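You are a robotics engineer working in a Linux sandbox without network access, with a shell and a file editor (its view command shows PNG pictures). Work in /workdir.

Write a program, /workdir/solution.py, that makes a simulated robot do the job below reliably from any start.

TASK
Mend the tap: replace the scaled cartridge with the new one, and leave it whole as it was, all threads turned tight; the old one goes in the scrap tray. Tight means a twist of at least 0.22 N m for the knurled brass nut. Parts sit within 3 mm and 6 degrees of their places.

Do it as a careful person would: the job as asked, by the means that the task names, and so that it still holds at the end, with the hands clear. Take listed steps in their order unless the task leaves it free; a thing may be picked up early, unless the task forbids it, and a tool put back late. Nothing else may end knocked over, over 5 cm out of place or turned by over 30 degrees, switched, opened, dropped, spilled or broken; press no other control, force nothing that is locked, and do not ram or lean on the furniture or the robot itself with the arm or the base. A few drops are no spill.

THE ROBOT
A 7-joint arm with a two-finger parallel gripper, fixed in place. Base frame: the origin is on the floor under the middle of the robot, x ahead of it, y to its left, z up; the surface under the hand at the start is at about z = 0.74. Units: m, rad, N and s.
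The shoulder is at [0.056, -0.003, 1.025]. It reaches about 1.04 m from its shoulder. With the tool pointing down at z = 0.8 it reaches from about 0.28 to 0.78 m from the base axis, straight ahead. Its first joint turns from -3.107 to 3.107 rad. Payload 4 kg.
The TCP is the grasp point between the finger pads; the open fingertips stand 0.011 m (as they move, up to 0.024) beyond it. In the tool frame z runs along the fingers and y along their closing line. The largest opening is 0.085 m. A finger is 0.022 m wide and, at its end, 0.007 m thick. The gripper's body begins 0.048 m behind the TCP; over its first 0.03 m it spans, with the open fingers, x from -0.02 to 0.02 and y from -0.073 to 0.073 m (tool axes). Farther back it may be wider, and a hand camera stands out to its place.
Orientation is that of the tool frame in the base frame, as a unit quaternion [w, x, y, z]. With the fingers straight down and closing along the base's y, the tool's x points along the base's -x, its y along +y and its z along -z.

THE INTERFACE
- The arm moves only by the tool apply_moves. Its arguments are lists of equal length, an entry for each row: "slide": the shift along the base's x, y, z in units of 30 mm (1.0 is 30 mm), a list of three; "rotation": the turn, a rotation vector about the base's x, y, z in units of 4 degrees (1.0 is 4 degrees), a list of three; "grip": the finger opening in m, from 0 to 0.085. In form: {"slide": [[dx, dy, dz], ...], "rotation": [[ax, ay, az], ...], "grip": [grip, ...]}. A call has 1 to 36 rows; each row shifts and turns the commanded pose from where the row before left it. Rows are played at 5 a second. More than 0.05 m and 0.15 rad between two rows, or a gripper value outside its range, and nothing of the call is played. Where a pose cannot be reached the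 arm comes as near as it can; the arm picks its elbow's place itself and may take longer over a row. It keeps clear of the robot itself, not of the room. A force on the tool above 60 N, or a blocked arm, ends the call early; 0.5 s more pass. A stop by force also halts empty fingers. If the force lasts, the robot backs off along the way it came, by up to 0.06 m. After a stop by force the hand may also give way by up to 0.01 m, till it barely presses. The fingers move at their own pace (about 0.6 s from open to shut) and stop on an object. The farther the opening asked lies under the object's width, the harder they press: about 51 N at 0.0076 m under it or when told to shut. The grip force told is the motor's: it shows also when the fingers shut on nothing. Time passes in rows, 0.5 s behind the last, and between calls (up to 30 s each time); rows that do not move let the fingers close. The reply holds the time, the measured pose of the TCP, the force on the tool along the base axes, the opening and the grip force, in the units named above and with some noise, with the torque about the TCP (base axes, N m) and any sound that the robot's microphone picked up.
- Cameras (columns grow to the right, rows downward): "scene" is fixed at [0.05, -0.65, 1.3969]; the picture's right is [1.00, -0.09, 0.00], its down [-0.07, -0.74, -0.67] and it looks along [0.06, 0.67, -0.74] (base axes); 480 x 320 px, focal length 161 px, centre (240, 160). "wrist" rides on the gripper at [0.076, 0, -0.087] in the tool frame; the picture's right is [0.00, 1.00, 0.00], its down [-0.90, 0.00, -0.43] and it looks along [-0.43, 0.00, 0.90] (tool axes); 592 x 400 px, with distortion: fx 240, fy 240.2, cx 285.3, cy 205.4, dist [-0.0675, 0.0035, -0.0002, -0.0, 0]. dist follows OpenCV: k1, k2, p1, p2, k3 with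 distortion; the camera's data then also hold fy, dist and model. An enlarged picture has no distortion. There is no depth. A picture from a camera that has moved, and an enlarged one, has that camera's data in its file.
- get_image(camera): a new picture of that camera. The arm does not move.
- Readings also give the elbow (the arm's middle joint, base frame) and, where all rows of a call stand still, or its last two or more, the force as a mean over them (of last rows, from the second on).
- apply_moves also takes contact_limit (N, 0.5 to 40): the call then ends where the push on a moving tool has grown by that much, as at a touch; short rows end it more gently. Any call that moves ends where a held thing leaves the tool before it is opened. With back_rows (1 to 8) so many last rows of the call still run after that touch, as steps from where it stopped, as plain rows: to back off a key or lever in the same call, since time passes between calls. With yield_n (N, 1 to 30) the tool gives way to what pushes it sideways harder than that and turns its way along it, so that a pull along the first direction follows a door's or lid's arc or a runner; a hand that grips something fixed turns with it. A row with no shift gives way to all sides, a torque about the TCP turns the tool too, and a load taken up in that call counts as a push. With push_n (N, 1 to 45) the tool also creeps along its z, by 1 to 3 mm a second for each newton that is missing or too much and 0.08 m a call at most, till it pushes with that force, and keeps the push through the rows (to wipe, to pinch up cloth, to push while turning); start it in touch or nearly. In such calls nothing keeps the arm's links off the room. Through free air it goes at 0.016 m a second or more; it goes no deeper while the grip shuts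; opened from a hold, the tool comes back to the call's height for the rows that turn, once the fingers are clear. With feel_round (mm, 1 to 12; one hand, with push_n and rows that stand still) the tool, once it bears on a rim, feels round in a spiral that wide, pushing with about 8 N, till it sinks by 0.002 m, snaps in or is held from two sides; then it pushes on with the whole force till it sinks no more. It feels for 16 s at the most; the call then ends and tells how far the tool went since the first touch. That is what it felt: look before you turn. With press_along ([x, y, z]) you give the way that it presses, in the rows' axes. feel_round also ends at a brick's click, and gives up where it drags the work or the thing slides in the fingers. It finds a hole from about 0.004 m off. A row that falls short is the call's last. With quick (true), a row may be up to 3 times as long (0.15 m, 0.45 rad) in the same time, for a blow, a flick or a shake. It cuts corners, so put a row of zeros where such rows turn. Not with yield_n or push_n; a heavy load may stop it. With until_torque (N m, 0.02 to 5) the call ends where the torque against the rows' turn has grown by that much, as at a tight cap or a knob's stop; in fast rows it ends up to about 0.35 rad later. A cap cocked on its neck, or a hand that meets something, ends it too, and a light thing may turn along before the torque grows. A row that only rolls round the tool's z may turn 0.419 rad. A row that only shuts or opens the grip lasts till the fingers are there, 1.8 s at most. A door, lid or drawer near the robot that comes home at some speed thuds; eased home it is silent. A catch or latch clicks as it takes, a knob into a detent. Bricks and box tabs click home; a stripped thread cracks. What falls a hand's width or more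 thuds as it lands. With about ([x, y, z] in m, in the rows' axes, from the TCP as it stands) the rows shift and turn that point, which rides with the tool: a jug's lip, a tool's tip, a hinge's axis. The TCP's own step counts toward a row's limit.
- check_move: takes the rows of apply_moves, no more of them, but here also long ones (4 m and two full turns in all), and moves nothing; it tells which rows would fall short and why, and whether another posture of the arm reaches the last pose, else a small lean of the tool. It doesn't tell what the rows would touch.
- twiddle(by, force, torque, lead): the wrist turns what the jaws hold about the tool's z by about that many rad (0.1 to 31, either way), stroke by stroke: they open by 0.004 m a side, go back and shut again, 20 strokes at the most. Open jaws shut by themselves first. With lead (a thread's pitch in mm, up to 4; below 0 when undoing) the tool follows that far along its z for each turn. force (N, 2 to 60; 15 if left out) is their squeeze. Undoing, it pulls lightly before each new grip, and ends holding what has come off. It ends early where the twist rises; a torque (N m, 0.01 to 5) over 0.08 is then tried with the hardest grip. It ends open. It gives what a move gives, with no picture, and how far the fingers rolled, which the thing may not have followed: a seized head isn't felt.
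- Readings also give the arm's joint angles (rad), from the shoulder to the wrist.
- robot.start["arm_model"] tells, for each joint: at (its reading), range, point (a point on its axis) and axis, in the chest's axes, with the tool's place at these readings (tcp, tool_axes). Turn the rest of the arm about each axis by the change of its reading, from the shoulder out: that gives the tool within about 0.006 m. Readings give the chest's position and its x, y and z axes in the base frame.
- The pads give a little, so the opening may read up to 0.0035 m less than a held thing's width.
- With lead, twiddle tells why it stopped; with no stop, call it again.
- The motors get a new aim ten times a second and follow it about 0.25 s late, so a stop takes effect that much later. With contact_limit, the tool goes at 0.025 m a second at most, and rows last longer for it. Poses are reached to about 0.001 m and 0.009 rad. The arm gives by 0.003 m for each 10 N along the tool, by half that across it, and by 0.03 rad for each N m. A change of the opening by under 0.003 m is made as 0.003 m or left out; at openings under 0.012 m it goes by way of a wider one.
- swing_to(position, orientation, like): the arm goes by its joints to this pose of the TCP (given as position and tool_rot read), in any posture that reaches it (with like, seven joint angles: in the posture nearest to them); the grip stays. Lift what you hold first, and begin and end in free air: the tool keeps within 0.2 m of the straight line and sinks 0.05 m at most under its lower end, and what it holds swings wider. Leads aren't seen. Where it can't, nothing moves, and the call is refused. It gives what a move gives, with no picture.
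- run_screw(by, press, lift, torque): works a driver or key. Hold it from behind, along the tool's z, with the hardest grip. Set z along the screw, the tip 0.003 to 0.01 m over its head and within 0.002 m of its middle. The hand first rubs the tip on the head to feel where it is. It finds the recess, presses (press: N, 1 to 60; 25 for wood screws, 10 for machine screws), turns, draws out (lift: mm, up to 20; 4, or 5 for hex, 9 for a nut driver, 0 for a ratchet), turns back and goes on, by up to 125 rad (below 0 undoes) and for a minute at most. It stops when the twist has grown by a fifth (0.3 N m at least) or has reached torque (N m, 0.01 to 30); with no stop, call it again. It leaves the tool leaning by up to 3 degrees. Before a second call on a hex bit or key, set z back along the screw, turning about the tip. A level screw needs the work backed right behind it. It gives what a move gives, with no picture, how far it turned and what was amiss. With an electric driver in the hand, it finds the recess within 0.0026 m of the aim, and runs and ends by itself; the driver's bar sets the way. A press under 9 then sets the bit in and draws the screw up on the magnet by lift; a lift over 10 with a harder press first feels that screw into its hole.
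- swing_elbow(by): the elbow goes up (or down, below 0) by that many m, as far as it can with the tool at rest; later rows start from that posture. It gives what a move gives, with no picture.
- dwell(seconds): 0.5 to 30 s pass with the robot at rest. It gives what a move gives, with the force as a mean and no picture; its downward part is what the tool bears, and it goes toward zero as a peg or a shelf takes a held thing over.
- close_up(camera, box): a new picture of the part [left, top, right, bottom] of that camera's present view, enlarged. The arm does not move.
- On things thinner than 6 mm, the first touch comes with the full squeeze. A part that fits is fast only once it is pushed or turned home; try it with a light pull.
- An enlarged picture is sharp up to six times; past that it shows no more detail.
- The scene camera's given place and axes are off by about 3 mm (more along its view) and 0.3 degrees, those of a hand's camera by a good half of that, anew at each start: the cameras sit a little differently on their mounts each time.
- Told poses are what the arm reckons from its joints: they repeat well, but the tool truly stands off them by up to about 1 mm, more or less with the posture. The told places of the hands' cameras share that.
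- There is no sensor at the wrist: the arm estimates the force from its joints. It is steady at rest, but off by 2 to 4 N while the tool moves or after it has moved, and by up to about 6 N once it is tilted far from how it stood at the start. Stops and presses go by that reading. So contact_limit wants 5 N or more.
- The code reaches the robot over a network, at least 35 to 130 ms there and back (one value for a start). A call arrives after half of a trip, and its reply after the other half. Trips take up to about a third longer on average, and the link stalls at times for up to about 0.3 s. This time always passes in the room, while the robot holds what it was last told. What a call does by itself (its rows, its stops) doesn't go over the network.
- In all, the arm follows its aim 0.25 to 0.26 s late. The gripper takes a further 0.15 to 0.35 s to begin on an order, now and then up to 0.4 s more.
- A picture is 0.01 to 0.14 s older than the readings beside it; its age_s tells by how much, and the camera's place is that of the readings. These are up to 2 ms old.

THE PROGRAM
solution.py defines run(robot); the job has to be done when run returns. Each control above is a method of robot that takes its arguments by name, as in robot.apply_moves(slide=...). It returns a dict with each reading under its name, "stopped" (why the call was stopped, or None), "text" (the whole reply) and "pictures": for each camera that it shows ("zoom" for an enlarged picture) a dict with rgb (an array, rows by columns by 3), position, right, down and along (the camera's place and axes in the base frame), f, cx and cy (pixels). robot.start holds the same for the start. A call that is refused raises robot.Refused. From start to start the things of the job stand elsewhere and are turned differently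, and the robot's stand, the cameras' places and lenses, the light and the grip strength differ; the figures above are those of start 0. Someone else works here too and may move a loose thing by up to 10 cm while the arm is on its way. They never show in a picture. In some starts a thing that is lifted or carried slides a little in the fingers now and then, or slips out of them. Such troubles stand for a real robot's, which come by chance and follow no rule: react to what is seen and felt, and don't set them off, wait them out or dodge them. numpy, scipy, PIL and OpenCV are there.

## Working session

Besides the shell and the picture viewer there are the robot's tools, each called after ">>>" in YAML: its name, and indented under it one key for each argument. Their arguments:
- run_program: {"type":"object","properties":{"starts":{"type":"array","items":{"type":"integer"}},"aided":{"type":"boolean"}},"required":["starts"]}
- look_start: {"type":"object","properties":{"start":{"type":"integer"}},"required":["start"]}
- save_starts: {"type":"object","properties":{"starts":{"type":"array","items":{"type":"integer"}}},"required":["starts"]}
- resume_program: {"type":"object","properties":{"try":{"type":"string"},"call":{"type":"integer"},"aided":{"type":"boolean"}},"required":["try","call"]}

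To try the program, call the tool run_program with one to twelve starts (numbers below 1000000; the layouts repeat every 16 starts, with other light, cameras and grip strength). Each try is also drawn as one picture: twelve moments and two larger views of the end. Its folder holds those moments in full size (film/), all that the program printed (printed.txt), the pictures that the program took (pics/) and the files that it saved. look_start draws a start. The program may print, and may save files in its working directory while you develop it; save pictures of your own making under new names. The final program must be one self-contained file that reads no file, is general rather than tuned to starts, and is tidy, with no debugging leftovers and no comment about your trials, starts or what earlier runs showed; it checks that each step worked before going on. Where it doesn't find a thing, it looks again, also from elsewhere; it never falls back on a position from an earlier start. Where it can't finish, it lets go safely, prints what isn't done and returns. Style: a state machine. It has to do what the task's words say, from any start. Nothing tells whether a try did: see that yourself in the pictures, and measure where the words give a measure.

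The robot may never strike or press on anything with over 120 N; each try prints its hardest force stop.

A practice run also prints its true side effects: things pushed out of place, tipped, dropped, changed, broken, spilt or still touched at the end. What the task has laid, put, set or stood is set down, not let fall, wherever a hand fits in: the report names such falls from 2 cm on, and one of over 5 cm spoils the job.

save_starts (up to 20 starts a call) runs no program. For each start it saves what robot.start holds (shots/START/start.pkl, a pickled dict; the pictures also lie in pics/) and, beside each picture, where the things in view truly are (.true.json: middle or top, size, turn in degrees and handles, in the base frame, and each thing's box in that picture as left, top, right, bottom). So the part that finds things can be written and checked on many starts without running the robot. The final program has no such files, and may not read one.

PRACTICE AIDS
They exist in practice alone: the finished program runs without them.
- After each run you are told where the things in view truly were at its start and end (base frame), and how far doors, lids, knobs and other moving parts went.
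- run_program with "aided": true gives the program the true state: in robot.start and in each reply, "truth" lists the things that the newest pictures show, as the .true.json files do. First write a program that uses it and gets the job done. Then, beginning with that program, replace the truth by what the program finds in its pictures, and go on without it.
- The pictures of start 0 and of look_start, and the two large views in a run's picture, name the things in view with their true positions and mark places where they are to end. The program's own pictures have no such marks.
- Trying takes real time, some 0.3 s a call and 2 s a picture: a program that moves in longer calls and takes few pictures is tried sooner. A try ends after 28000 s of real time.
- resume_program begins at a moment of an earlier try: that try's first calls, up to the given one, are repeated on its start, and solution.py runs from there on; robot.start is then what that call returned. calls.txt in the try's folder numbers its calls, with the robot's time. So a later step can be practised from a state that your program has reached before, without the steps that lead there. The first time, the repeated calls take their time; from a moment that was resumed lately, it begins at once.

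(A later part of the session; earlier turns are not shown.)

```bash
cd /workdir && cat src/d_vision.py src/e_find.py
```

```text
# ---------------------------------------------------------------------------- seeing

def nudged(delta, about):
    """The motion by a shift and a rotation vector that are given in the frame `about`."""
    return about @ frame(delta[:3], turn(delta[3:])) @ np.linalg.inv(about)


def colour_mask(rgb, colour):
    r, g, b = np.moveaxis(np.asarray(rgb, np.float32) + 1, -1, 0)
    high, low = np.maximum(np.maximum(r, g), b), np.minimum(np.minimum(r, g), b)
    return {
        "blue": lambda: (r < 0.58 * b) & (g < 0.85 * b) & (b > 30),
        "red": lambda: (np.maximum(g, b) < 0.55 * r) & (r > 45),
        "wood": lambda: (g > 0.6 * r) & (g < 0.9 * r) & (b > 0.28 * r) & (b < 0.7 * r) & (r > 85),
        "brass": lambda: (g > 0.55 * r) & (g < 1.03 * r) & (b < 0.8 * g) & (r > 35),
        "scale": lambda: (g > 0.8 * r) & (b > 0.55 * r) & (b < 0.88 * r) & (r > 60),
        "chrome": lambda: low > 0.6 * high,
        "grey": lambda: (low > 0.72 * high) & (high > 28),
    }[colour]()


class View:
    """A picture with its camera; for the hand camera also the hand's pose and opening."""

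    def __init__(self, picture, tool=None, gap=None, mount=np.zeros(6)):
        self.picture, self.tool, self.gap = picture, tool, gap
        axes = np.array([picture["right"], picture["down"], picture["along"]]).T
        self.told = frame(picture["position"], Rotation.from_matrix(axes).as_matrix())
        self.rgb = picture["rgb"].astype(np.float32)
        self.soft = cv2.GaussianBlur(self.rgb, (0, 0), 0.8)
        self.posts = []     # things that are known to be in the way
        self.remount(mount)

    def remount(self, mount):
        """Corrects the camera's told place by a shift and a turn in its own axes."""
        self.camera = self.told @ frame(mount[:3], turn(mount[3:]))
        self.eye = self.camera[:3, 3]

    def project(self, points):
        local = (points - self.eye) @ self.camera[:3, :3]
        depth = np.maximum(local[..., 2], 0.01)
        x, y = local[..., 0] / depth, local[..., 1] / depth
        p = self.picture
        if p.get("dist") is not None:
            k1, k2, p1, p2, k3 = p["dist"]
            r2 = np.minimum(x * x + y * y, 3.0)
            gain = 1 + r2 * (k1 + r2 * (k2 + r2 * k3))
            x, y = (x * gain + 2 * p1 * x * y + p2 * (r2 + 2 * x * x),
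                    y * gain + 2 * p2 * x * y + p1 * (r2 + 2 * y * y))
        return np.stack([p["cx"] + p["f"] * x, p["cy"] + p.get("fy", p["f"]) * y], -1) - 0.5

    def scale(self, point):
        """Pixels to a mm at that point."""
        return self.picture["f"] * MM / ((point - self.eye) @ self.camera[:3, 2])

    def frames(self, pixels):
        rows, columns = self.rgb.shape[:2]
        return ((pixels > 1) & (pixels < [columns - 2, rows - 2])).all(axis=-1)

    def hand_hides(self, points):
        if self.tool is None:
            return np.zeros(len(points), bool)
        to_tool = np.linalg.inv(self.tool)
        eye, local = carry(to_tool, self.eye), carry(to_tool, points)
        hidden = np.zeros(len(points), bool)
        tip, half = fingertip(self.gap), self.gap / 2 + 0.3 * MM
        for low, high in (((-0.0115, half, -0.05), (0.0115, half + 0.009, tip + 0.5 * MM)),
                          ((-0.018, half + 0.002, -0.05), (0.018, half + 0.022, tip - 0.022)),
                          ((-0.02, half + 0.002, -0.08), (0.02, 0.075, tip - 0.04)),
                          ((-0.038, 0, -0.15), (0.021, 0.045, -0.046))):
            for side in ((1, 1, 1), (1, -1, 1)):
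                way = (local - eye) * side + 1e-9
                a, b = (low - eye * side) / way, (high - eye * side) / way
                enter, leave = np.minimum(a, b).max(axis=1), np.maximum(a, b).min(axis=1)
                hidden |= (enter < leave) & (enter < 1) & (leave > 0)
        return hidden

    def posts_hide(self, points):
        hidden, way = np.zeros(len(points), bool), self.eye - points
        for x, y, radius, top in self.posts:
            apart = [x, y] - points[:, :2]
            nearest = (apart * way[:, :2]).sum(1) / ((way[:, :2] ** 2).sum(1) + 1e-9)
            share = np.clip(nearest, 0, (top - points[:, 2]) / way[:, 2])
            hidden |= (points[:, 2] < top) & (np.hypot(*(apart - share[:, None] * way[:, :2]).T) < radius)
        return hidden

    def shows(self, points):
        return self.frames(self.project(points)) & ~self.hand_hides(points) & ~self.posts_hide(points)

    def colours(self, points):
        return sample(self.rgb, self.project(points))

    def outline(self, part, pose):
        """The part's edge points and tangents (in its own frame) that this view shows."""
        points, tangents = part.edges(carry(np.linalg.inv(pose), self.eye))
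        shown = self.shows(carry(pose, points))
        return points[shown], tangents[shown]

    def normals(self, points, tangents):
        pixels = self.project(points)
        along = self.project(points + tangents * 0.2 * MM) - pixels
        along /= np.linalg.norm(along, axis=-1, keepdims=True) + 1e-9
        return pixels, along[..., ::-1] * [-1, 1]

    def slopes(self, blur):
        """The products xx, xy and yy of the picture's slopes, after a blur in pixels."""
        blur = max(0.8, blur)
        soft = cv2.GaussianBlur(self.rgb, (0, 0), blur)
        gx, gy = (cv2.Sobel(soft, -1, *order) * blur / 8 for order in ((1, 0), (0, 1)))
        return np.stack([(gx * gx).mean(-1), (gx * gy).mean(-1), (gy * gy).mean(-1)], -1)

    def score(self, outline, poses, blur):
        """For each pose, how well the outline lies on edges of the picture (0 to 1).
        blur is in mm at the part."""
        points, tangents = outline
        if len(points) < 8:
            return np.zeros(len(poses))
        slopes = self.slopes(blur * self.scale(poses[0][:3, 3]))
        scores = []
        for batch in np.array_split(poses, 1 + len(poses) // 1500):
            axes = batch[:, :3, :3].transpose(0, 2, 1)
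            pixels, n = self.normals(points @ axes + batch[:, None, :3, 3], tangents @ axes)
            scores.append((edge_across(sample(slopes, pixels), n) * self.frames(pixels)).mean(axis=1))
        return np.concatenate(scores)

    def nearest_edges(self, points, tangents, window):
        """The edge next to each outline point, looked for `window` mm across the outline."""
        pixels, normal = self.normals(points, tangents)
        window = max(1.5, window * self.scale(points.mean(axis=0)))
        offsets = np.arange(-window - 1.5, window + 1.51, 0.25)
        line = pixels[:, None] + offsets[:, None] * normal[:, None]
        along = (normal[:, ::-1] * [1, -1])[:, None]
        profile = sum(sample(self.soft, line + k * along) for k in (-3, -1.5, 0, 1.5, 3)) / 5
        slope = np.linalg.norm(profile[:, 8:] - profile[:, :-8], axis=-1)
        offsets = offsets[4:-4]
        peaks = slope == ndimage.maximum_filter1d(slope, 7, axis=1)
        peaks[:, [0, -1]] = False
        weight = peaks * np.sqrt(slope) * np.exp(-(offsets / window) ** 2)
        best = weight.argmax(axis=1)
        strength = (slope * peaks)[np.arange(len(best)), best]
        trust = np.clip((strength - 5) / 15, 0, 1)
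        return pixels + normal * offsets[best][:, None], normal, trust


def edge_across(slopes, normal):
    """How clearly these slopes make an edge across a normal (0 to 1)."""
    xx, xy, yy = np.moveaxis(slopes, -1, 0)
    nx, ny = np.moveaxis(normal, -1, 0)
    across = xx * nx * nx + 2 * xy * nx * ny + yy * ny * ny
    edge = np.maximum(np.sqrt(np.abs(across)) - 1.5 * np.sqrt(np.abs(xx + yy - across)), 0)
    return edge / (edge + 5)


def sample(image, pixels):
    """The image's values at pixels given in an array of any shape."""
    listed = np.asarray(pixels, np.float32).reshape(-1, 2)
    grid = np.pad(listed, ((0, -len(listed) % 1024), (0, 0))).reshape(-1, 1024, 2)
    values = cv2.remap(image, grid, None, cv2.INTER_LINEAR, borderMode=cv2.BORDER_REPLICATE)
    return values.reshape(-1, 3)[:len(listed)].reshape(*pixels.shape[:-1], 3)


def fit_edges(views, part, place, freedom, windows=(1.2, 0.8, 0.5, 0.4, 0.4)):
    """Pulls a part's outline onto the edges in the views. place(parameters) gives the part's pose;
    freedom tells how far each parameter is likely to be from zero. Gives the parameters and the
    share of the outline that ends up on an edge."""
    x, share = np.zeros(len(freedom)), 0.0
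    for window in windows:
        pose = place(x * freedom)
        seen = []
        for view in views:
            points, tangents = view.outline(part, pose)
            if len(points) >= 8:
                found = view.nearest_edges(carry(pose, points), tangents @ pose[:3, :3].T, window)
                seen.append((view, points, *found, view.scale(pose[:3, 3])))
        if not seen:
            return x * freedom, 0.0

        def misses(y):
            moved = place(y * freedom)
            return np.concatenate([((view.project(carry(moved, points)) - edge) * normal).sum(1)
                                   / scale for view, points, edge, normal, _, scale in seen])

        trust = np.concatenate([entry[4] for entry in seen])
        for _ in range(3):
            miss = misses(x)
            slopes = np.stack([(misses(x + 1e-3 * e) - miss) / 1e-3 for e in np.eye(len(x))], 1)
            weight = trust / (1 + (miss / (0.4 * window)) ** 2) / 0.4 ** 2
            x = x - np.linalg.solve(slopes.T @ (slopes * weight[:, None]) + np.eye(len(x)),
                                    slopes.T @ (weight * miss) + x)
        share = float(np.mean((np.abs(misses(x)) < 0.75 * window) & (trust > 0.15)))
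    place(x * freedom)
    return x * freedom, share


def refine(views, part, pose, freedom, about=None, **options):
    """Fits a pose that is already nearly right; freedom is in mm and degrees in the frame about."""
    about = frame(pose[:3, 3]) if about is None else about
    delta, share = fit_edges(views, part, lambda d: nudged(d, about) @ pose,
                             np.multiply(freedom, [MM] * 3 + [DEG] * 3), **options)
    return nudged(delta, about) @ pose, share


def pose_grid(pose, about, *ranges):
    """All poses from shifts (mm) and turns (degrees) in the frame about; a range is (most, step)."""
    axes = [np.arange(-(most // step), most // step + 1) * step for most, step in ranges]
    deltas = np.stack(np.meshgrid(*axes, indexing="ij"), -1).reshape(-1, 6)
    motions = np.tile(np.eye(4), (len(deltas), 1, 1))
    motions[:, :3, :3], motions[:, :3, 3] = turn(deltas[:, 3:] * DEG), deltas[:, :3] * MM
    return about @ motions @ np.linalg.inv(about) @ pose


def best_poses(poses, scores, count, apart=2.5 * MM):
    """The best poses that lie apart from each other."""
    scores, chosen = scores.copy(), []
    while len(chosen) < count and scores.max() > 0:
        chosen.append(poses[scores.argmax()])
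        scores[np.linalg.norm(poses[:, :3, 3] - chosen[-1][:3, 3], axis=1) < apart] = 0
    return chosen


FIXED = (0, 1)


class Votes:
    """Scores an outline at all places round a point at once, by sliding it over a view's edges."""
    CELL, SHIFT, RIM, WAYS = 1.5, 40, 36, 12

    def __init__(self, view, centre):
        self.view, self.centre = view, view.project(centre)
        self.cell = self.CELL * view.scale(centre)
        cells = np.arange(-self.SHIFT - self.RIM, self.SHIFT + self.RIM + 1)
        pixels = self.centre + np.stack(np.meshgrid(cells, cells), -1) * self.cell
        slopes = sample(view.slopes(0.5 * self.cell), pixels)
        edges = np.stack([edge_across(slopes, heading(way)[:2]) * view.frames(pixels)
                          for way in np.arange(self.WAYS) * math.pi / self.WAYS])
        edges = 0.5 * edges + 0.5 * ndimage.maximum_filter(edges, (1, 3, 3))
        self.edges = np.lib.stride_tricks.sliding_window_view(
            edges.astype(np.float32), [2 * self.SHIFT + 1] * 2, axis=(1, 2))

    def cells(self, points, most):
        cells = np.rint((self.view.project(points) - self.centre) / self.cell).astype(int)
        return tuple(np.clip(cells, -most, most).T[::-1] + most)

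    def tally(self, part, pose):
        """The score of the part's outline for each shift from this pose."""
        points, tangents = part.edges(carry(np.linalg.inv(pose), self.view.eye))
        points, tangents = carry(pose, points[::2]), tangents[::2] @ pose[:3, :3].T
        normals = self.view.normals(points, tangents)[1]
        ways = np.rint(np.arctan2(normals[:, 1], normals[:, 0]) / math.pi * self.WAYS).astype(int)
        return self.edges[(ways % self.WAYS, *self.cells(points, self.RIM))].mean(axis=0)


class Plan:
    """A view redrawn from above, on a level square of the given height."""
    CELL = 0.002

    def __init__(self, view, centre, half, z):
        self.corner = at_height(centre, z) - [half, half, 0]
        count = int(2 * half / self.CELL)
        self.points = self.point(np.stack(np.meshgrid(np.arange(count), np.arange(count)), -1))
        self.rgb = view.colours(self.points)
        self.seen = view.shows(self.points.reshape(-1, 3)).reshape(count, count)
        grey = self.seen & colour_mask(self.rgb, "grey")
        light = cv2.GaussianBlur(self.rgb.mean(axis=-1), (0, 0), 0.8)
        self.light = light / (np.median(light[grey]) if grey.any() else 1)
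        self.bench = grey & (self.light > 0.45) & (self.light < 1.75)
        self.busy = ndimage.morphological_gradient(self.light, 3) > 0.3

    def point(self, cell):
        cell = np.asarray(cell, float)
        return self.corner + np.concatenate([cell, 0 * cell[..., :1]], -1) * self.CELL

    def blobs(self, mask, smallest, largest, bridge=0.006):
        """Patches of the mask with the bench round them, as (middle, sides, yaw of the long side)."""
        size = 2 * int(bridge / self.CELL / 2) + 1
        disc = cv2.getStructuringElement(cv2.MORPH_ELLIPSE, (size, size))
        mask = cv2.morphologyEx((mask & self.seen).astype(np.uint8), cv2.MORPH_CLOSE, disc)
        found = []
        for contour in cv2.findContours(mask, cv2.RETR_EXTERNAL, cv2.CHAIN_APPROX_NONE)[0]:
            middle, sides, angle = cv2.minAreaRect(contour)
            sides = (np.array(sides) + 1) * self.CELL
            if sides.min() < smallest or sides.max() > largest:
                continue
            body = cv2.fillConvexPoly(np.zeros_like(mask), cv2.convexHull(contour), 1)
            near, far = (cv2.dilate(body, np.ones((n, n), np.uint8)) > 0 for n in (7, 19))
            if (self.bench & far & ~near).sum() > 0.3 * (far & ~near).sum():
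                found.append((self.point(middle), np.sort(sides)[::-1],
                              (angle + 90 * (sides[1] > sides[0])) * DEG))
        return sorted(found, key=lambda blob: -blob[1].prod())



def find_standing(view, part, near, spread):
    """Looks for a part that stands upright within `spread` mm of a pose. Gives its pose and the
    share of its outline that the picture bears out."""
    body = replace(part, lines=[])
    poses = pose_grid(near, frame(near[:3, 3]), (spread, 1), (spread, 1), *[FIXED] * 4)
    fits = [(near, 0.0)]
    for pose in best_poses(poses, view.score(view.outline(body, near), poses, 0.7), 4):
        pose, share = refine([view], body, pose, [2, 2, 0.3, 0.01, 0.01, 0.01])
        if part.lines:
            pose, share = refine([view], part, find_yaw(view, part, pose),
                                 [1, 1, 0.3, 0.01, 0.01, 3], windows=(0.8, 0.5, 0.4, 0.4))
        fits.append((pose, share * looks_right([view], part, pose)))
    return max(fits, key=lambda fit: fit[1])


def find_fallen(views, part, near):
    """Looks for a part that lies any way round, with its middle within some 5 cm of a point."""
    body, middle = replace(part, lines=[]), UP * part.height / 2
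    steps = np.arange(-25, 26) * 2 * MM
    places = near + np.stack(np.meshgrid(steps, steps, steps[12:-12]), -1).reshape(-1, 3)
    for x, y, radius, top in views[0].posts:
        places = places[(np.hypot(*(places[:, :2] - [x, y]).T) > radius) | (places[:, 2] > top - 0.04)]
    votes = [Votes(view, near) for view in views]
    cells = [each.cells(places, each.SHIFT) for each in votes]
    found = []
    for axes in directions(9 * DEG):
        pose = frame(near - axes @ middle, axes)
        scores = sum(each.tally(body, pose)[at] for each, at in zip(votes, cells))
        scores[places[:, 2] - near[2] + carry(pose, body.skin)[:, 2].min() < BENCH - 3 * MM] = 0
        pose = frame(places[scores.argmax()] - near) @ pose
        if looks_right(views, part, pose):
            found.append((scores.max(), pose))
    seeds = []
    for _, pose in sorted(found, key=lambda each: -each[0]):
        if all(np.linalg.norm(carry(pose, middle) - carry(seed, middle)) > 5 * MM
               or pose[:3, 2] @ seed[:3, 2] < 0.93 for seed in seeds):
            seeds.append(pose)
    fits = [(frame(near), 0.0)]
    for pose in seeds[:14]:
        pose, _ = refine(views, body, pose, [2, 2, 2, 5, 5, 0.01], pose @ frame(middle),
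                         windows=(2.5, 1.5, 1))
        if part.handle:
            poses = pose_grid(pose, pose, *[FIXED] * 5, (180, 1))
            pose = poses[sum(view.score(straight_edges(part), poses, 1.5) for view in views).argmax()]
        pose, share = refine(views, part if part.handle else body, pose,
                             [2, 2, 2, 4, 4, 3 if part.handle else 0.01], pose @ frame(middle),
                             windows=(2, 1.5, 1, 0.7, 0.5))
        skin = carry(pose, part.skin)
        if (looks_right(views, part, pose) and skin[:, 2].min() > BENCH - 6 * MM
                and np.mean([view.shows(skin) for view in views]) > 0.4):
            fits.append((pose, share))
    pose, share = max(fits, key=lambda fit: fit[1])
    if part.reversible and pose[2, 2] < 0:
        pose = pose @ frame(UP * part.height, turn([0, math.pi, 0]))
    return pose, share


def directions(step):
    """Axes whose z points every way, about a step apart."""
    for tilt in np.arange(0, math.pi + step / 2, step):
        for yaw in np.linspace(0, 2 * math.pi, 1 + int(2 * math.pi * abs(math.sin(tilt)) / step), False):
            yield turn(UP * yaw) @ turn([0, tilt, 0])


def straight_edges(part):
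    return [np.vstack(column) for column in zip(*(segment(*ends) for ends in part.lines))]


def find_yaw(view, part, pose):
    """Turns a pose about its axis till the handle or the key lies where the picture shows it."""
    poses = pose_grid(pose, pose, *[FIXED] * 5, (180, 1))
    if part.keyed:
        key = np.array([[19.2, y, KEY_TOP] for y in (-3, -1.5, 0, 1.5, 3)]) * MM
        points = np.array([carry(p, key) for p in poses])
        scores = view.colours(points)[..., 0].mean(axis=1)
        eye = carry(np.linalg.inv(pose), view.eye)
        middles = carry(np.linalg.inv(pose), points[:, 2])
        scores[part.contains(sight_lines(middles, eye)).any(axis=1)] = 0
    else:
        scores = view.score(straight_edges(part), poses, 0.7)
    return poses[ndimage.gaussian_filter1d(scores, 1.5, mode="wrap").argmax()]


def looks_right(views, part, pose):
    """Whether the part's face has the part's colour."""
    points = carry(pose, circle(*part.face)[0])
    colours = np.vstack([view.colours(points)[view.shows(points)] for view in views])
    return len(colours) > 4 and colour_mask(colours, part.colour).mean() > 0.3


def find_held(view, part, near, slack):
    """Looks for a part between the pads, where it can slide and swing but not move sideways.
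    slack is how far it may be from a pose, in mm and in degrees."""
    pads = view.tool @ frame([0, 0, fingertip(view.gap) - 0.01])
    slide, swing = slack
    poses = pose_grid(near, pads, (slide, 1), FIXED, (slide, 1), FIXED, (swing, 2), FIXED)
    scores = view.score(view.outline(part, near), poses, 0.6)
    spin = 2 * bool(part.lines) + 0.01
    options = dict(about=pads, windows=(0.8, 0.6, 0.4, 0.3, 0.3))
    unmoved = refine([view], part, near, [0.7, 0.7, 0.5, 0.1, 0.2, spin], **options)
    moved = max((refine([view], part, pose, [1.5, 0.7, 1.5, 0.3, 2, spin], **options)
                 for pose in [near] + best_poses(poses, scores, 4, 1.5 * MM)), key=lambda fit: fit[1])
    return moved if moved[1] > unmoved[1] + 0.08 else unmoved


def find_block(view, middle, yaw):
    """Fits the tap's block to a patch of wood with this middle and this long side."""
    near = upright(at_height(middle, BENCH), yaw + math.pi / 2)
    poses = pose_grid(near, near, (20, 2), (20, 2), FIXED, FIXED, FIXED, (12, 2))
    pose = poses[view.score(view.outline(BLOCK, near), poses, 1.5).argmax()]
    return refine([view], BLOCK, pose, [3, 3, 3, 0.01, 0.01, 2], windows=(3, 2, 1.5, 1.2))


def find_changes(before, after, centre):
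    """Places on the bench where two sets of views from the same poses differ, the clearest first."""
    change, count = 0, 0
    for old, new in zip(before, after):
        old, new = (Plan(view, centre, 0.6, BENCH + 0.012) for view in (old, new))
        was, now = (np.log(cv2.GaussianBlur(plan.rgb, (0, 0), 1) + 15) for plan in (old, new))
        seen = old.seen & new.seen
        now -= np.median((now - was)[seen], axis=0)
        spread = np.ones((3, 3))
        beyond = np.maximum(now - cv2.dilate(was, spread), cv2.erode(was, spread) - now).max(axis=-1)
        change, count = change + seen * np.clip(beyond - 0.1, 0, 0.3), count + seen
    change = cv2.GaussianBlur(change / np.maximum(count, 1.5), (0, 0), 5)
    peaks = (change == ndimage.maximum_filter(change, 45)) & (change > 0.04)
    return list(new.points[peaks][np.argsort(-change[peaks])])
```

```bash
cd /workdir && cat src/f_eyes.py src/f_grips.py dev/tail.py dev/build.sh dev/t12.py dev/off.py
```

```text
class Eyes:
    """Takes the pictures, and knows how the hand camera really sits on its mount."""

    def __init__(self, robot, arm):
        self.robot, self.arm = robot, arm
        self.mount = np.zeros(6)
        self.first = View(robot.start["pictures"]["wrist"], arm.pose, arm.gap)
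        self.offset = flat(carry(np.linalg.inv(arm.pose), self.first.eye))

    def view(self, picture):
        return View(picture, self.arm.pose, self.arm.gap, self.mount)

    def scene(self):
        return View(self.robot.get_image(camera="scene")["pictures"]["scene"])

    def wide(self):
        return self.view(self.robot.get_image(camera="wrist")["pictures"]["wrist"])

    def close(self, point, half):
        """An enlarged view that reaches about `half` to either side of a point."""
        point = carry(self.first.tool @ np.linalg.inv(self.arm.pose), point)
        size = np.array(self.first.rgb.shape[1::-1], float)
        box = size * np.clip(2 * half / MM * self.first.scale(point) / size[1], 1 / 6, 1)
        corner = np.clip(self.first.project(point) - box / 2, 0, size - box)
        reply = self.robot.close_up(camera="wrist", box=[int(b) for b in (*corner, *(corner + box))])
        return self.view(reply["pictures"]["zoom"])

    def calibrate(self, views, pose):
        """Fits the tap's block and the camera's mount together, from views at several yaws."""
        def place(x):
            for view in views:
                view.remount(x[3:])
            return upright(pose[:3, 3] + [x[0], x[1], 0], yaw_of(pose) + x[2])

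        freedom = np.array([10 * MM, 10 * MM, 5 * DEG] + [3 * MM] * 3 + [0.2 * DEG] * 3)
        x, share = fit_edges(views, BLOCK, place, freedom, windows=(7, 5, 3, 2, 1, 0.6, 0.6))
        self.mount = x[3:]
        return place(x), share

    def blobs(self, view, colour, z, smallest, largest, bridge=0.01):
        """Patches of a colour on the bench within the arm's reach, the largest first."""
        plan = Plan(view, self.arm.shoulder, 1.05, BENCH + z)
        if colour == "chrome":
            mask = plan.busy | ~plan.bench
        else:
            mask = colour_mask(plan.rgb, colour)
        if colour != "red":
            mask &= ~ndimage.binary_dilation(colour_mask(plan.rgb, "red"), iterations=3)
        return [blob for blob in plan.blobs(mask, smallest, largest, bridge)
                if 0.2 < self.arm.radius(blob[0]) < 1.0]


# ---------------------------------------------------------------------------- the bench

class Bench:
    """What stands where, and where there is room."""

    def __init__(self, parts, arm):
        self.parts, self.arm = parts, arm
        self.tap = None
        self.tray = None
        self.plan = None
        self.bare = None    # cells of the plan that show the bench top
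        self.clear = None   # distance from each cell to the clutter at the bench's far side
        self.used = []      # spots at which parts have been set down

    def seat(self, part):
        """The pose of a part that is fitted; a key lies opposite the spout."""
        return upright(self.tap[:3, 3] + UP * part.seat * MM, yaw_of(self.tap) + math.pi * part.keyed)

    def seats(self, part, pose):
        """Whether a part at this pose sits in its place on the tap."""
        off = np.linalg.inv(self.seat(part)) @ pose
        return (flat(off[:3, 3]) < 5 * MM and abs(off[2, 3]) < 8 * MM and tilt_of(off) < 12 * DEG
                and (not part.handle or abs(yaw_of(off)) < 15 * DEG))

    def in_tray(self, point):
        return (np.abs(carry(np.linalg.inv(self.tray), point)[:2]) < TRAY_SIZE / 2).all()

    def tap_top(self):
        return BENCH + max([NECK_TOP] + [p.seat * MM + p.height for p in self.parts if p.place == "tap"])

    def chart(self, views):
        """Maps the bare bench that these views show."""
        plans = [Plan(view, self.tap[:3, 3], 0.6, BENCH) for view in views]
        self.plan = plans[0]
        self.bare = ndimage.median_filter(np.any([plan.bench for plan in plans], axis=0), 3)
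        near = np.linalg.norm(self.plan.points[..., :2] - self.arm.shoulder[:2], axis=-1) < 0.45
        free = ndimage.binary_fill_holes(ndimage.binary_opening(self.bare, iterations=4) | near)
        self.clear = ndimage.distance_transform_edt(free) * Plan.CELL

    def posts(self, but=None):
        """The tap and the parts, as upright posts (x, y, radius, top)."""
        posts = [(*self.tap[:2, 3], 0.026, BENCH + NECK_TOP - 0.012),
                 (*self.tap[:2, 3], 0.022, BENCH + NECK_TOP)]
        posts += [(*carry(self.tap, [x, 0, 0])[:2], 0.016, BENCH + SPOUT_TOP)
                  for x in np.linspace(0.035, SPOUT_LENGTH - 0.012, 5)]
        for part in self.parts:
            if part is not but and part.place == "tap":
                posts += list(part.posts(self.seat(part)))
            elif part is not but and part.pose is not None:
                posts += list(part.posts(part.pose))
        return np.array(posts)

    def boxes(self):
        """The block, its clamp plate and the tray's floor and walls: (pose, half sizes, top)."""
        a, b = TRAY_SIZE / 2 - 0.004
        walls = [((s * a, 0, 0), (0.004, b)) for s in (-1, 1)] + [((0, s * b, 0), (a, 0.004)) for s in (-1, 1)]
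        return ([(self.tap, (0.05, 0.075), BLOCK_TOP * MM), (self.tap, (0.03, 0.11), 0.004),
                 (self.tray, (a, b), TRAY_FLOOR)]
                + [(self.tray @ frame(middle), half, TRAY_RIM) for middle, half in walls])

    def room(self, centres, radii, but):
        """The least distance from each set of spheres to what stands on the bench, but one part."""
        def distance(apart, top):
            return np.hypot(np.maximum(apart, 0), np.maximum(centres[..., 2] - top, 0))

        least = np.inf
        for x, y, radius, top in self.posts(but):
            apart = np.hypot(centres[..., 0] - x, centres[..., 1] - y) - radius
            least = np.minimum(least, distance(apart, top))
        for pose, half, top in self.boxes():
            apart = np.maximum(np.abs(carry(np.linalg.inv(pose), centres)[..., :2]) - half, 0)
            least = np.minimum(least, distance(np.linalg.norm(apart, axis=-1), BENCH + top))
        return (least - radii).min(axis=-1)

    def room_from_clutter(self, centres, radii):
        cells = np.rint((centres - self.plan.corner)[..., :2] / Plan.CELL).astype(int)
        column, row = np.moveaxis(np.clip(cells, 0, len(self.clear) - 1), -1, 0)
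        return (self.clear[row, column] - radii).min(axis=-1)

    def spots(self):
        """Bare places not used so far; roomy ones near the tap and the robot come first."""
        room = ndimage.distance_transform_edt(self.bare)[::8, ::8].ravel() * Plan.CELL
        points = self.plan.points[::8, ::8].reshape(-1, 3)
        for spot in self.used:
            room = np.minimum(room, np.linalg.norm(points - spot, axis=1) - 0.03)
        radii = np.linalg.norm(points[:, :2] - self.arm.shoulder[:2], axis=1)
        cost = (np.linalg.norm(points - self.tap[:3, 3], axis=1) + 3 * np.maximum(0.09 - room, 0)
                + 2 * np.maximum(np.abs(radii - 0.52) - 0.08, 0))
        usable = (room > 0.05) & (radii < 0.66)
        return points[usable][np.argsort(cost[usable])]


# ---------------------------------------------------------------------------- grips

PLAY = 0.02             # how much wider than a fallen part the fingers open
RELEASE = 0.01          # and how much wider to let it go
RETREAT = 0.1           # how far the hand then draws back
PAD_MIDDLE = 0.009      # from the fingertip


def hand_spheres(*gaps):
    """The hand at these openings as spheres in the tool frame: their centres and their radii."""
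    half = [(0.078, 0.008, -0.094, 0.019)]
    for gap in np.minimum(gaps, WIDE_OPEN):
        y, tip = gap / 2, fingertip(gap)
        half += [(x, y + out, tip, 0) for x in (-0.011, 0, 0.011) for out in (0, 0.007)]
        half += [(x, y + 0.005, tip - 0.016, 0.005) for x in (-0.006, 0.006)]
        half += [(0, y + 0.012, tip - 0.032, 0.012), (0, y + 0.014, tip - 0.052, 0.016),
                 (0, 0.044 + 0.08 * gap, -0.075, 0.022)]
    spheres = np.array(half + [(x, -y, z, r) for x, y, z, r in half] + [(0, 0, -0.097, 0.052)]
                       + [(0, 0, z, 0.048) for z in (-0.15, -0.2, -0.25, -0.3, -0.34)])
    return spheres[:, :3], spheres[:, 3]


def carry_each(poses, points):
    return points @ poses[:, :3, :3].transpose(0, 2, 1) + poses[:, None, :3, 3]


def plain_grip(part, pose, yaw, lean=0.0):
    """The hand's pose that holds an upright part in the usual way."""
    tips = (pose[:3, 3] + UP * (part.hold * MM + 0.011 * abs(math.sin(lean)))
            - heading(yaw) * 0.0095 * math.sin(lean))
    return hand_at(tips, yaw, lean) @ frame(-UP * fingertip(part.width * MM))


def grips_along(half, width):
    """The hand's poses all round a pinch, and how much of its line of touch each has on the pads."""
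    hands, covers = [], []
    for swing, offset in itertools.product(np.arange(0, 360, 5) * DEG,
                                           np.arange(-half - 0.009, half + 0.01, 0.003)):
        line = np.linspace(-half, half, 20) - offset
        across, depth = line * math.sin(swing), PAD_MIDDLE + line * math.cos(swing)
        cover = 2 * half * np.mean((np.abs(across) < 0.0105) & (depth > 0.001) & (depth < 0.035))
        if cover > 0.005:
            hands.append(hand_at(UP * offset, 0, swing) @ frame(UP * (PAD_MIDDLE - fingertip(width))))
            covers.append(cover)
    return np.array(hands), np.array(covers)


def nearest_upright(part, hands, width):
    """For each hand pose (in the part's frame): which way is up in the part's frame when it is set
    down as upright as the hand's bulk allows."""
    centres, radii = hand_spheres(width, width + RELEASE)
    tilts = np.arange(0, 181, 3)[:, None] * DEG
    back = -hands[:, :3, 2] * [1, 1, 0] + [1e-9, 0, 0]
    ups = np.cos(tilts) * UP + np.sin(tilts) * (back / np.linalg.norm(back, axis=1)[:, None])[:, None]
    hand_low = (ups @ carry_each(hands, centres).transpose(0, 2, 1) - radii).min(axis=-1)
    part_low = (ups @ part.skin.T).min(axis=-1)
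    return ups[np.arange(len(ups)), np.where(hand_low > part_low + 3 * MM, 1 - tilts.T / 9, 0).argmax(1)]


def fallen_grips(part, bench):
    """Grips on a part that lies anyhow, as (hand pose, width). First come those that have room,
    hold it well, and can set it down nearest to upright."""
    options = []
    for pinch, half, width in part.pinches():
        hands, covers = grips_along(half, width)
        hands = pinch @ hands
        centres, radii = hand_spheres(width, width + PLAY)
        placed = carry_each(part.pose @ hands, centres)
        floor = (placed[..., 2] - radii).min(axis=1) - BENCH
        keep = (floor > 1.5 * MM) & ((part.pose @ hands)[:, 2, 2] < -0.15)
        hands, covers, placed, floor = hands[keep], covers[keep], placed[keep], floor[keep]
        body = radii > 0.013
        own = np.array([(cdist(each, part.skin).min(axis=1) - radii[body]).min()
                        for each in carry_each(hands, centres[body])])
        room = bench.room(placed, radii, part)
        ups = nearest_upright(part, hands, width)
        leans = np.arccos(np.clip([-(part.pose @ hands)[:, 2, 2], -(ups * hands[:, :3, 2]).sum(1)], -1, 1))
        merits = (np.minimum(covers / 0.012, 1) + np.minimum(room / 0.008, 1.5)
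                  + np.minimum(floor / 0.01, 0.5) + np.minimum(bench.room_from_clutter(placed, radii) / 0.03, 0)
                  - np.arccos(ups[:, 2]) / (25 * DEG) - 0.3 * (leans ** 2).sum(axis=0))
        options += [(merit, part.pose @ hand, width)
                    for merit, hand, free in zip(merits, hands, (room > MM) & (own > MM)) if free]
    return [option[1:] for option in sorted(options, key=lambda option: -option[0])]


# ======================= development logging (not part of the final program)
import pickle, traceback, builtins, time as _time
_trace=open('trace.txt','w')
def print(*a,**k):
    if 'file' in k: return builtins.print(*a,**k)
    builtins.print(*a,file=_trace,flush=True); builtins.print(*a)
def note(*a): builtins.print(*a,file=_trace,flush=True)
_STD=('time_s','position','tool_rot','ft_force','moment','finger_gap','grasp_force','joint angles','elbow','chest position','chest axes','mean force','stops so far',"joints allow a turn about the tool's z of")
_NAMES={'lever':'lever','dome':'dome','limit ring':'ring','nut':'nut','old cartridge':'scaled','new cartridge':'new'}
class _Spy:
    def __init__(s,r): s._r=r; s.start=r.start; s.Refused=r.Refused; s.n=0; s.truth=None; s.t=0; s.log=open('log.txt','w')
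    def __getattr__(s,k):
        f=getattr(s._r,k)
        def g(**kw):
            s.n+=1; r=f(**kw)
            if r.get('truth'): s.truth=r['truth']
            if 'position' in r:
                s.t=r['time_s']; extra=[l for l in r['text'].split('\n') if l.split(':')[0] not in _STD]
                o={a:b for a,b in kw.items() if a not in('slide','rotation','grip')}
                d=np.sum(kw['slide'],0)*30 if 'slide' in kw else np.zeros(3)
                print(s.n,k,o or '','d %.1f %.1f %.1f'%tuple(d),'p %.1f %.1f %.1f'%tuple(np.array(r['position'])*1e3),'F',*r['ft_force'],'M',*r['moment'],'g %.1f'%(r['finger_gap']*1e3),'j3 %.2f'%r['joint angles'][2],*extra,file=s.log,flush=True)
                for l in extra:
                    if 'heard' in l or 'left the tool' in l or 'out of reach' in l or (k=='twiddle' and 'stopped' in l) or 'feel_round' in kw or 'above 60' in l: note('     #%d'%s.n,l[:150],'Fz',r['ft_force'][2])
            return r
        return g
def _ps(p): return '(%.1f %.1f %.1f) y%.1f t%.1f'%(*(p[:3,3]*1e3),yaw_of(p)/DEG,tilt_of(p)/DEG)
_count=[0]
def _truth(part):
    for t in _spy.truth or []:
        if _NAMES.get(part.name,'?') in t['name'] and 'centre' in t: return 'T(%.0f %.0f %.0f) y%.0f t%s'%(t['centre'][0]*1e3,t['centre'][1]*1e3,t['foot_top_z'][0]*1e3,t['yaw']+(90 if part.keyed else -90),t['tilt'])
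    return ''
def _save(kind,view,part,near,pose,share,extra=None):
    _count[0]+=1; name='v%02d_%s_%s'%(_count[0],kind,part.name.split()[0])
    im=np.ascontiguousarray(view.picture['rgb'][:,:,::-1])
    pickle.dump(dict(picture={k:v for k,v in view.picture.items() if k!='rgb'},png=cv2.imencode('.png',im)[1],tool=view.tool,gap=view.gap,mount=_job.eyes.mount,part=part.name,near=near,pose=pose,share=share,extra=extra,truth=_spy.truth),open(name+'.pkl','wb'))
    return name
_fs,_fh=find_standing,find_held
def find_standing(view,part,near,spread):
    pose,share=_fs(view,part,near,spread); n=_save('stand',view,part,near,pose,share,spread)
    note('   ',n,_ps(pose),'%.2f'%share,_truth(part)); return pose,share
def find_held(view,part,near,slack):
    pose,share=_fh(view,part,near,slack); n=_save('held',view,part,near,pose,share,slack)
    d=view.tool[:3,:3].T@(pose[:3,3]-near[:3,3])*1e3
    note('   ',n,_ps(pose),'d %.1f %.1f %.1f'%tuple(d),'%.2f'%share,_truth(part)); return pose,share
_pr=Job.feel_round
def _fr(self): _pr(self); print('feel',self.part.name,self.arm.reading.get('the tool went since the first touch'))
Job.feel_round=_fr
def _wrap(name):
    f=getattr(Job,name)
    def g(self,*a,**k):
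        note('%s %s #%d %.0fs'%(name,self.part.name if self.steps else '',_spy.n,_spy.t)); r=f(self,*a,**k)
        if name=='measure_tap': note('    tap',_ps(self.bench.tap),'mount',np.round(self.eyes.mount[:3]*1e3,1),np.round(self.eyes.mount[3:]/DEG,2),'tray',_ps(self.bench.tray))
        if name=='unscrew': note('    tap',_ps(self.bench.tap))
        return r
    g.__name__=name; setattr(Job,name,g)
for _n in ('survey','measure_tap','unscrew','grip_fitted','park','scrap','pick','fit','screw_on','press_home','recover','withdraw'): _wrap(_n)
def run(robot):
    global _spy,_job
    _spy=_Spy(robot); _job=Job(_spy)
    try:
        if '_setup' in globals(): _setup(_job)
        _job.run()
    except Exception: traceback.print_exc(file=__import__('sys').stdout)
    print('END %.0fs'%_spy.t,_spy.n,'calls; steps left',len(_job.steps))
#!/bin/bash
cd /workdir; cat src/[a-y]_*.py "$@" > solution.py; python3 -c "import ast;ast.parse(open('solution.py').read())" && python3 -m pyflakes solution.py 2>/dev/null | head; wc -l solution.py
exec(open('/workdir/dev/off.py').read())
import types
st=pickle.load(open('shots/0/start.pkl','rb')); arm=Arm(types.SimpleNamespace(start=st))
for fs,pose,sh,neg in pickle.load(open('dev/fallen.pkl','rb')):
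    v,part,d=lv(fs[0])
    if 'tap' not in d:
        if '023' not in fs[0]: continue
        run='runs/030_start2'
    else: run=os.path.dirname(fs[0])
    R=[lv(f'{run}/ref_r{k}.pkl') for k in range(3)]
    parts=tap_parts(); b=Bench(parts,arm); b.tap,b.tray=R[0][2]['tap'],R[0][2]['tray']; b.chart([r[0] for r in R])
    part=[p for p in parts if p.name==part.name][0]
    for p in parts[:parts.index(part)+1]: p.place='lost'
    if part.reversible: pose=pose@frame(UP*part.height,turn([0,math.pi,0])) if pose[2,2]<0 else pose
    part.pose=pose; t0=time.time(); G=fallen_grips(part,b); t1=time.time()
    ok=[(k,h,w) for k,(h,w) in enumerate(G[:3000]) if all(map(arm.reaches,[level(backed(h,.04),HIGH),backed(h,.04),h,level(h,HIGH)]))]
    if not ok: print(fs[0][5:-6],len(G),'none'); continue
    k,h,w=ok[0]; up=nearest_upright(part,(np.linalg.inv(pose)@h)[None],w)[0]; a=hand_angles(h); loc=np.linalg.inv(pose)@h
    c,r=hand_spheres(w,w+PLAY)
    print(fs[0][5:-6],'t%.0f r%.2f'%(tilt_of(pose)/DEG,arm.radius(pose[:3,3])),len(G),'k',k,'w %.0f twist %.0f lean %.0f roll %.0f'%(w*1e3,wrap(a[0]-arm.inward(h[:3,3]))/DEG,a[1]/DEG,a[2]/DEG),'-> tilt %.0f lean %.0f'%(math.acos(up[2])/DEG,math.acos(-up@loc[:3,2])/DEG),'pinch',np.round(carry(loc,UP*(fingertip(w)-PAD_MIDDLE))*1e3),'room %.0f clut %.0f floor %.1f'%(b.room(carry(h,c),r,part)*1e3,b.room_from_clutter(carry(h,c),r)*1e3,((carry(h,c)[:,2]-r).min()-BENCH)*1e3),'%.1fs'%(t1-t0))
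cv2.imwrite('pics/m.png',np.hstack([b.bare*255,np.clip(b.clear*2000,0,255)]).astype(np.uint8))
"""Offline helpers: load the program's source and saved pictures."""
import sys,pickle,json,glob,time,os
from dataclasses import replace
for n in sorted(glob.glob('/workdir/src/[a-y]_*.py')): exec(compile(open(n).read(),n,'exec'))
sys.path.insert(0,'/workdir/dev')
from mont import mont
def load(path,gap=0.085,mount=np.zeros(6)):
    d=pickle.load(open(path,'rb'))
    if len(d)==2:
        ref=load('/workdir/runs/014_start0/blk135.pkl'); v=View(d[0],None,gap,mount); v.tool=v.told@np.linalg.inv(ref.told)@ref.tool; return v
    pic,rep,pos,rot=d
    w,x,y,z=rot
    return View(pic,frame(pos,Rotation.from_quat([x,y,z,w]).as_matrix()),gap,mount)
def draw(view,items,name):
    im=cv2.resize(view.picture['rgb'][:,:,::-1].copy(),None,fx=2,fy=2,interpolation=cv2.INTER_CUBIC)
    for part,pose in items:
        pts,_=view.outline(part,pose)
        for u,v in view.project(carry(pose,pts)): cv2.circle(im,(int(round((u+.5)*2*8-4)),int(round((v+.5)*2*8-4))),14,(0,255,0),-1,cv2.LINE_AA,3)
    cv2.imwrite(name,im); return name
def ps(pose): return '(%.1f %.1f %.1f) yaw %.1f tilt %.1f'%(*(pose[:3,3]*1e3),yaw_of(pose)/DEG,tilt_of(pose)/DEG)
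def rect(v,pose,z,x0,x1,y0,y1,k,name,plane='z'):
    xs=np.arange(x0,x1,1/k); ys=np.arange(y1,y0,-1/k); X,Y=np.meshgrid(xs,ys)
    P=np.stack([X,Y,z+0*X],-1) if plane=='z' else (np.stack([z+0*X,X,Y],-1) if plane=='x' else np.stack([X,z+0*X,Y],-1))
    im=v.colours(carry(pose,P*MM)).astype(np.uint8)[:,:,::-1].copy()
    for x in range(int(np.ceil(x0/5)*5),int(x1),5): cv2.line(im,(int((x-x0)*k),0),(int((x-x0)*k),8),(0,255,0)); cv2.putText(im,str(x),(int((x-x0)*k)-6,20),0,.35,(0,255,0))
    for y in range(int(np.ceil(y0/5)*5),int(y1),5): cv2.line(im,(0,int((y1-y)*k)),(8,int((y1-y)*k)),(0,255,0)); cv2.putText(im,str(y),(10,int((y1-y)*k)+4),0,.35,(0,255,0))
    cv2.imwrite(name,im); return name
PARTS={p.name:p for p in tap_parts()}
def lv(path):
    d=pickle.load(open(path,'rb')); pic=dict(d['picture'],rgb=cv2.imdecode(d['png'],1)[:,:,::-1])
    return View(pic,d['tool'],d['gap'],d['mount']),PARTS[d['part']],d
```

View /workdir/pics/m.png

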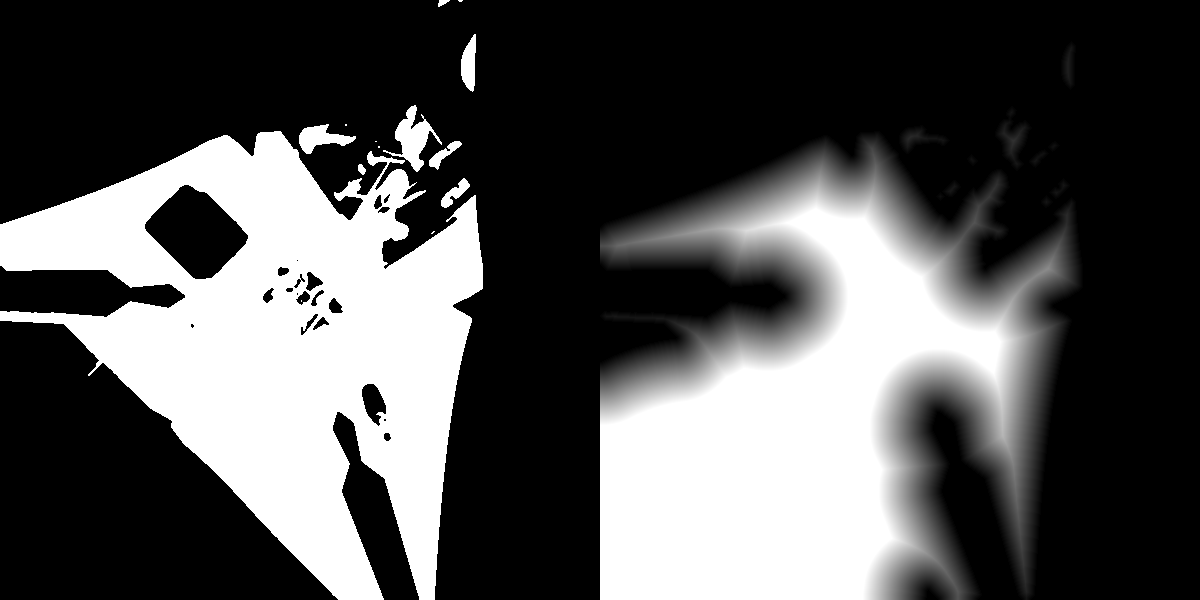

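```bash
cd /workdir && python3 dev/t12.py; cat dev/e8.py; ls runs/030_start2
```

```text
023_start2/ t115 r0.51 197 k 150 w 47 twist -14 lean 4 roll -35 -> tilt 51 lean 74 pinch [-0.  0. -5.] room 13 clut 46 floor 1.7 0.4s
030_start0/lever_ t173 r0.48 1254 k 149 w 47 twist 39 lean 64 roll -4 -> tilt 57 lean 53 pinch [0. 0. 1.] room 9 clut 54 floor 6.1 0.4s
030_start0/limit_ t1 r0.61 8 k 0 w 28 twist -81 lean 76 roll 1 -> tilt 24 lean 51 pinch [-0.  0. 13.] room 1 clut -18 floor 6.1 0.6s
030_start0/old_ t83 r0.64 938 k 79 w 35 twist -1 lean 2 roll 0 -> tilt 6 lean 79 pinch [ 0. -0. 33.] room 37 clut 51 floor 10.3 0.8s
030_start2/dome_ t180 r0.69 5521 k 4 w 54 twist -5 lean 75 roll -0 -> tilt 51 lean 54 pinch [0. 0. 4.] room 22 clut 6 floor 10.0 0.9s
030_start2/nut_ t1 r0.48 524 k 5 w 49 twist -152 lean -9 roll 0 -> tilt 0 lean 10 pinch [-0. -0. 16.] room 147 clut -3 floor 4.6 0.5s
030_start3/dome_ t180 r0.44 1879 k 0 w 54 twist -131 lean -55 roll -0 -> tilt 51 lean 74 pinch [-0. -0.  7.] room 13 clut 24 floor 8.7 0.9s
030_start3/lever_ t174 r0.52 652 k 0 w 47 twist -78 lean -35 roll 4 -> tilt 63 lean 87 pinch [0. 0. 1.] room 12 clut 29 floor 7.0 0.4s
030_start5/dome_ t180 r0.69 2695 k 725 w 54 twist 139 lean -5 roll 0 -> tilt 99 lean 76 pinch [-0. -0.  4.] room 10 clut 41 floor 23.7 0.9s
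030_start5/nut_ t179 r0.54 1461 k 9 w 49 twist -71 lean -44 roll -0 -> tilt 63 lean 72 pinch [-0. -0.  1.] room 19 clut -1 floor 2.3 0.5s
030_start5/old_ t91 r0.65 412 k 12 w 35 twist -0 lean 4 roll -0 -> tilt 18 lean 77 pinch [ 0. -0. 27.] room 20 clut 5 floor 7.5 0.8s
030_start8/dome_ t180 r0.49 3091 k 8 w 54 twist 141 lean -55 roll -0 -> tilt 51 lean 74 pinch [-0. -0.  7.] room 34 clut 86 floor 8.7 1.0s
030_start8/lever_ t174 r0.55 629 k 0 w 47 twist 154 lean -49 roll -1 -> tilt 54 lean 71 pinch [0. 0. 1.] room 12 clut 51 floor 7.0 0.5s
import random
def _dump(v,name,part,truth,**k):
    pickle.dump(dict(picture={a:b for a,b in v.picture.items() if a!='rgb'},png=cv2.imencode('.png',np.ascontiguousarray(v.picture['rgb'][:,:,::-1]))[1],tool=v.tool,gap=v.gap,mount=_job.eyes.mount,part=part.name,truth=truth,pose=np.eye(4),tap=_job.bench.tap,tray=_job.bench.tray,**k),open(name+'.pkl','wb'))
def _rounds(job,tag):
    axis=job.bench.tap[:3,3]; T=[]
    job.arm.move(at_height(job.arm.position,BENCH+0.19))
    for k,sw in enumerate((-110,0,110)):
        job.arm.move(at_height(axis,BENCH+0.19),job.arm.inward(axis)+sw*DEG,0.0)
        _spy.truth=None; v=job.eyes.wide(); T+=_spy.truth or []; _dump(v,'%s_r%d'%(tag,k),job.part,_spy.truth)
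    return T
_mt=Job.measure_tap
def measure_tap(self):
    r=_mt(self); _rounds(self,'ref'); random.seed(int(self.bench.tap[0,3]*1e6)); return r
Job.measure_tap=measure_tap
def park(self):
    part,arm=self.part,self.arm; axis=self.bench.tap[:3,3]; tag=part.name.split()[0]
    near=random.random()<0.3
    if near:
        p=axis+heading(random.uniform(0,6.28))*random.uniform(0.02,0.07); self.travel(p,arm.inward(p),arm.angles()[1])
    else:
        p=self.bench.spots(arm)[0]; self.bench.strike_off(p)
        self.rise(); arm.move(at_height(p,BENCH+0.24),arm.inward(p),random.uniform(55,80)*DEG); arm.move(at_height(p,BENCH+random.uniform(0.08,0.15)))
    arm.held=None; arm.fingers(WIDE_OPEN); arm.shift(-arm.pose[:3,2]*0.05,step=0.02); arm.move(at_height(arm.position,BENCH+0.22)); arm.move(np.array([0.4,-0.35,0.97]),arm.inward(axis),0.0)
    part.place='gone'; arm.square_up()
    T=[t for t in _rounds(self,tag) if _NAMES[part.name] in t['name'] and 'centre' in t]
    print('DROPPED',tag,'near' if near else 'far',T[:1])
    if T:
        c=np.array(T[0]['centre'])
        try:
            for k,(sw,back) in enumerate(((0,0.076),(100,0.0),(-100,0.0))):
                yaw=arm.inward(c)+sw*DEG
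                arm.move(at_height(c+heading(yaw)*back,BENCH+0.19),yaw,0.0); _dump(self.eyes.close(c,0.08),'%s_c%d'%(tag,k),part,T[:1])
        except Trouble as e: print(e)
    self.steps=[s for s in self.steps if s[0] is not part and s[1]!='tap']; self.tries=0
    return self.next_step
Job.park=Job.scrap=park
calls.txt
dome_c0.pkl
dome_c1.pkl
dome_c2.pkl
dome_r0.pkl
dome_r1.pkl
dome_r2.pkl
film
film.png
lever_r0.pkl
lever_r1.pkl
lever_r2.pkl
log.txt
nut_c0.pkl
nut_c1.pkl
nut_c2.pkl
nut_r0.pkl
nut_r1.pkl
nut_r2.pkl
pics
printed.txt
ref_r0.pkl
ref_r1.pkl
ref_r2.pkl
solution.py
trace.txt
v01_stand_new.pkl
v02_held_lever.pkl
v03_held_dome.pkl
v04_held_limit.pkl
v05_held_nut.pkl
v06_held_old.pkl
```

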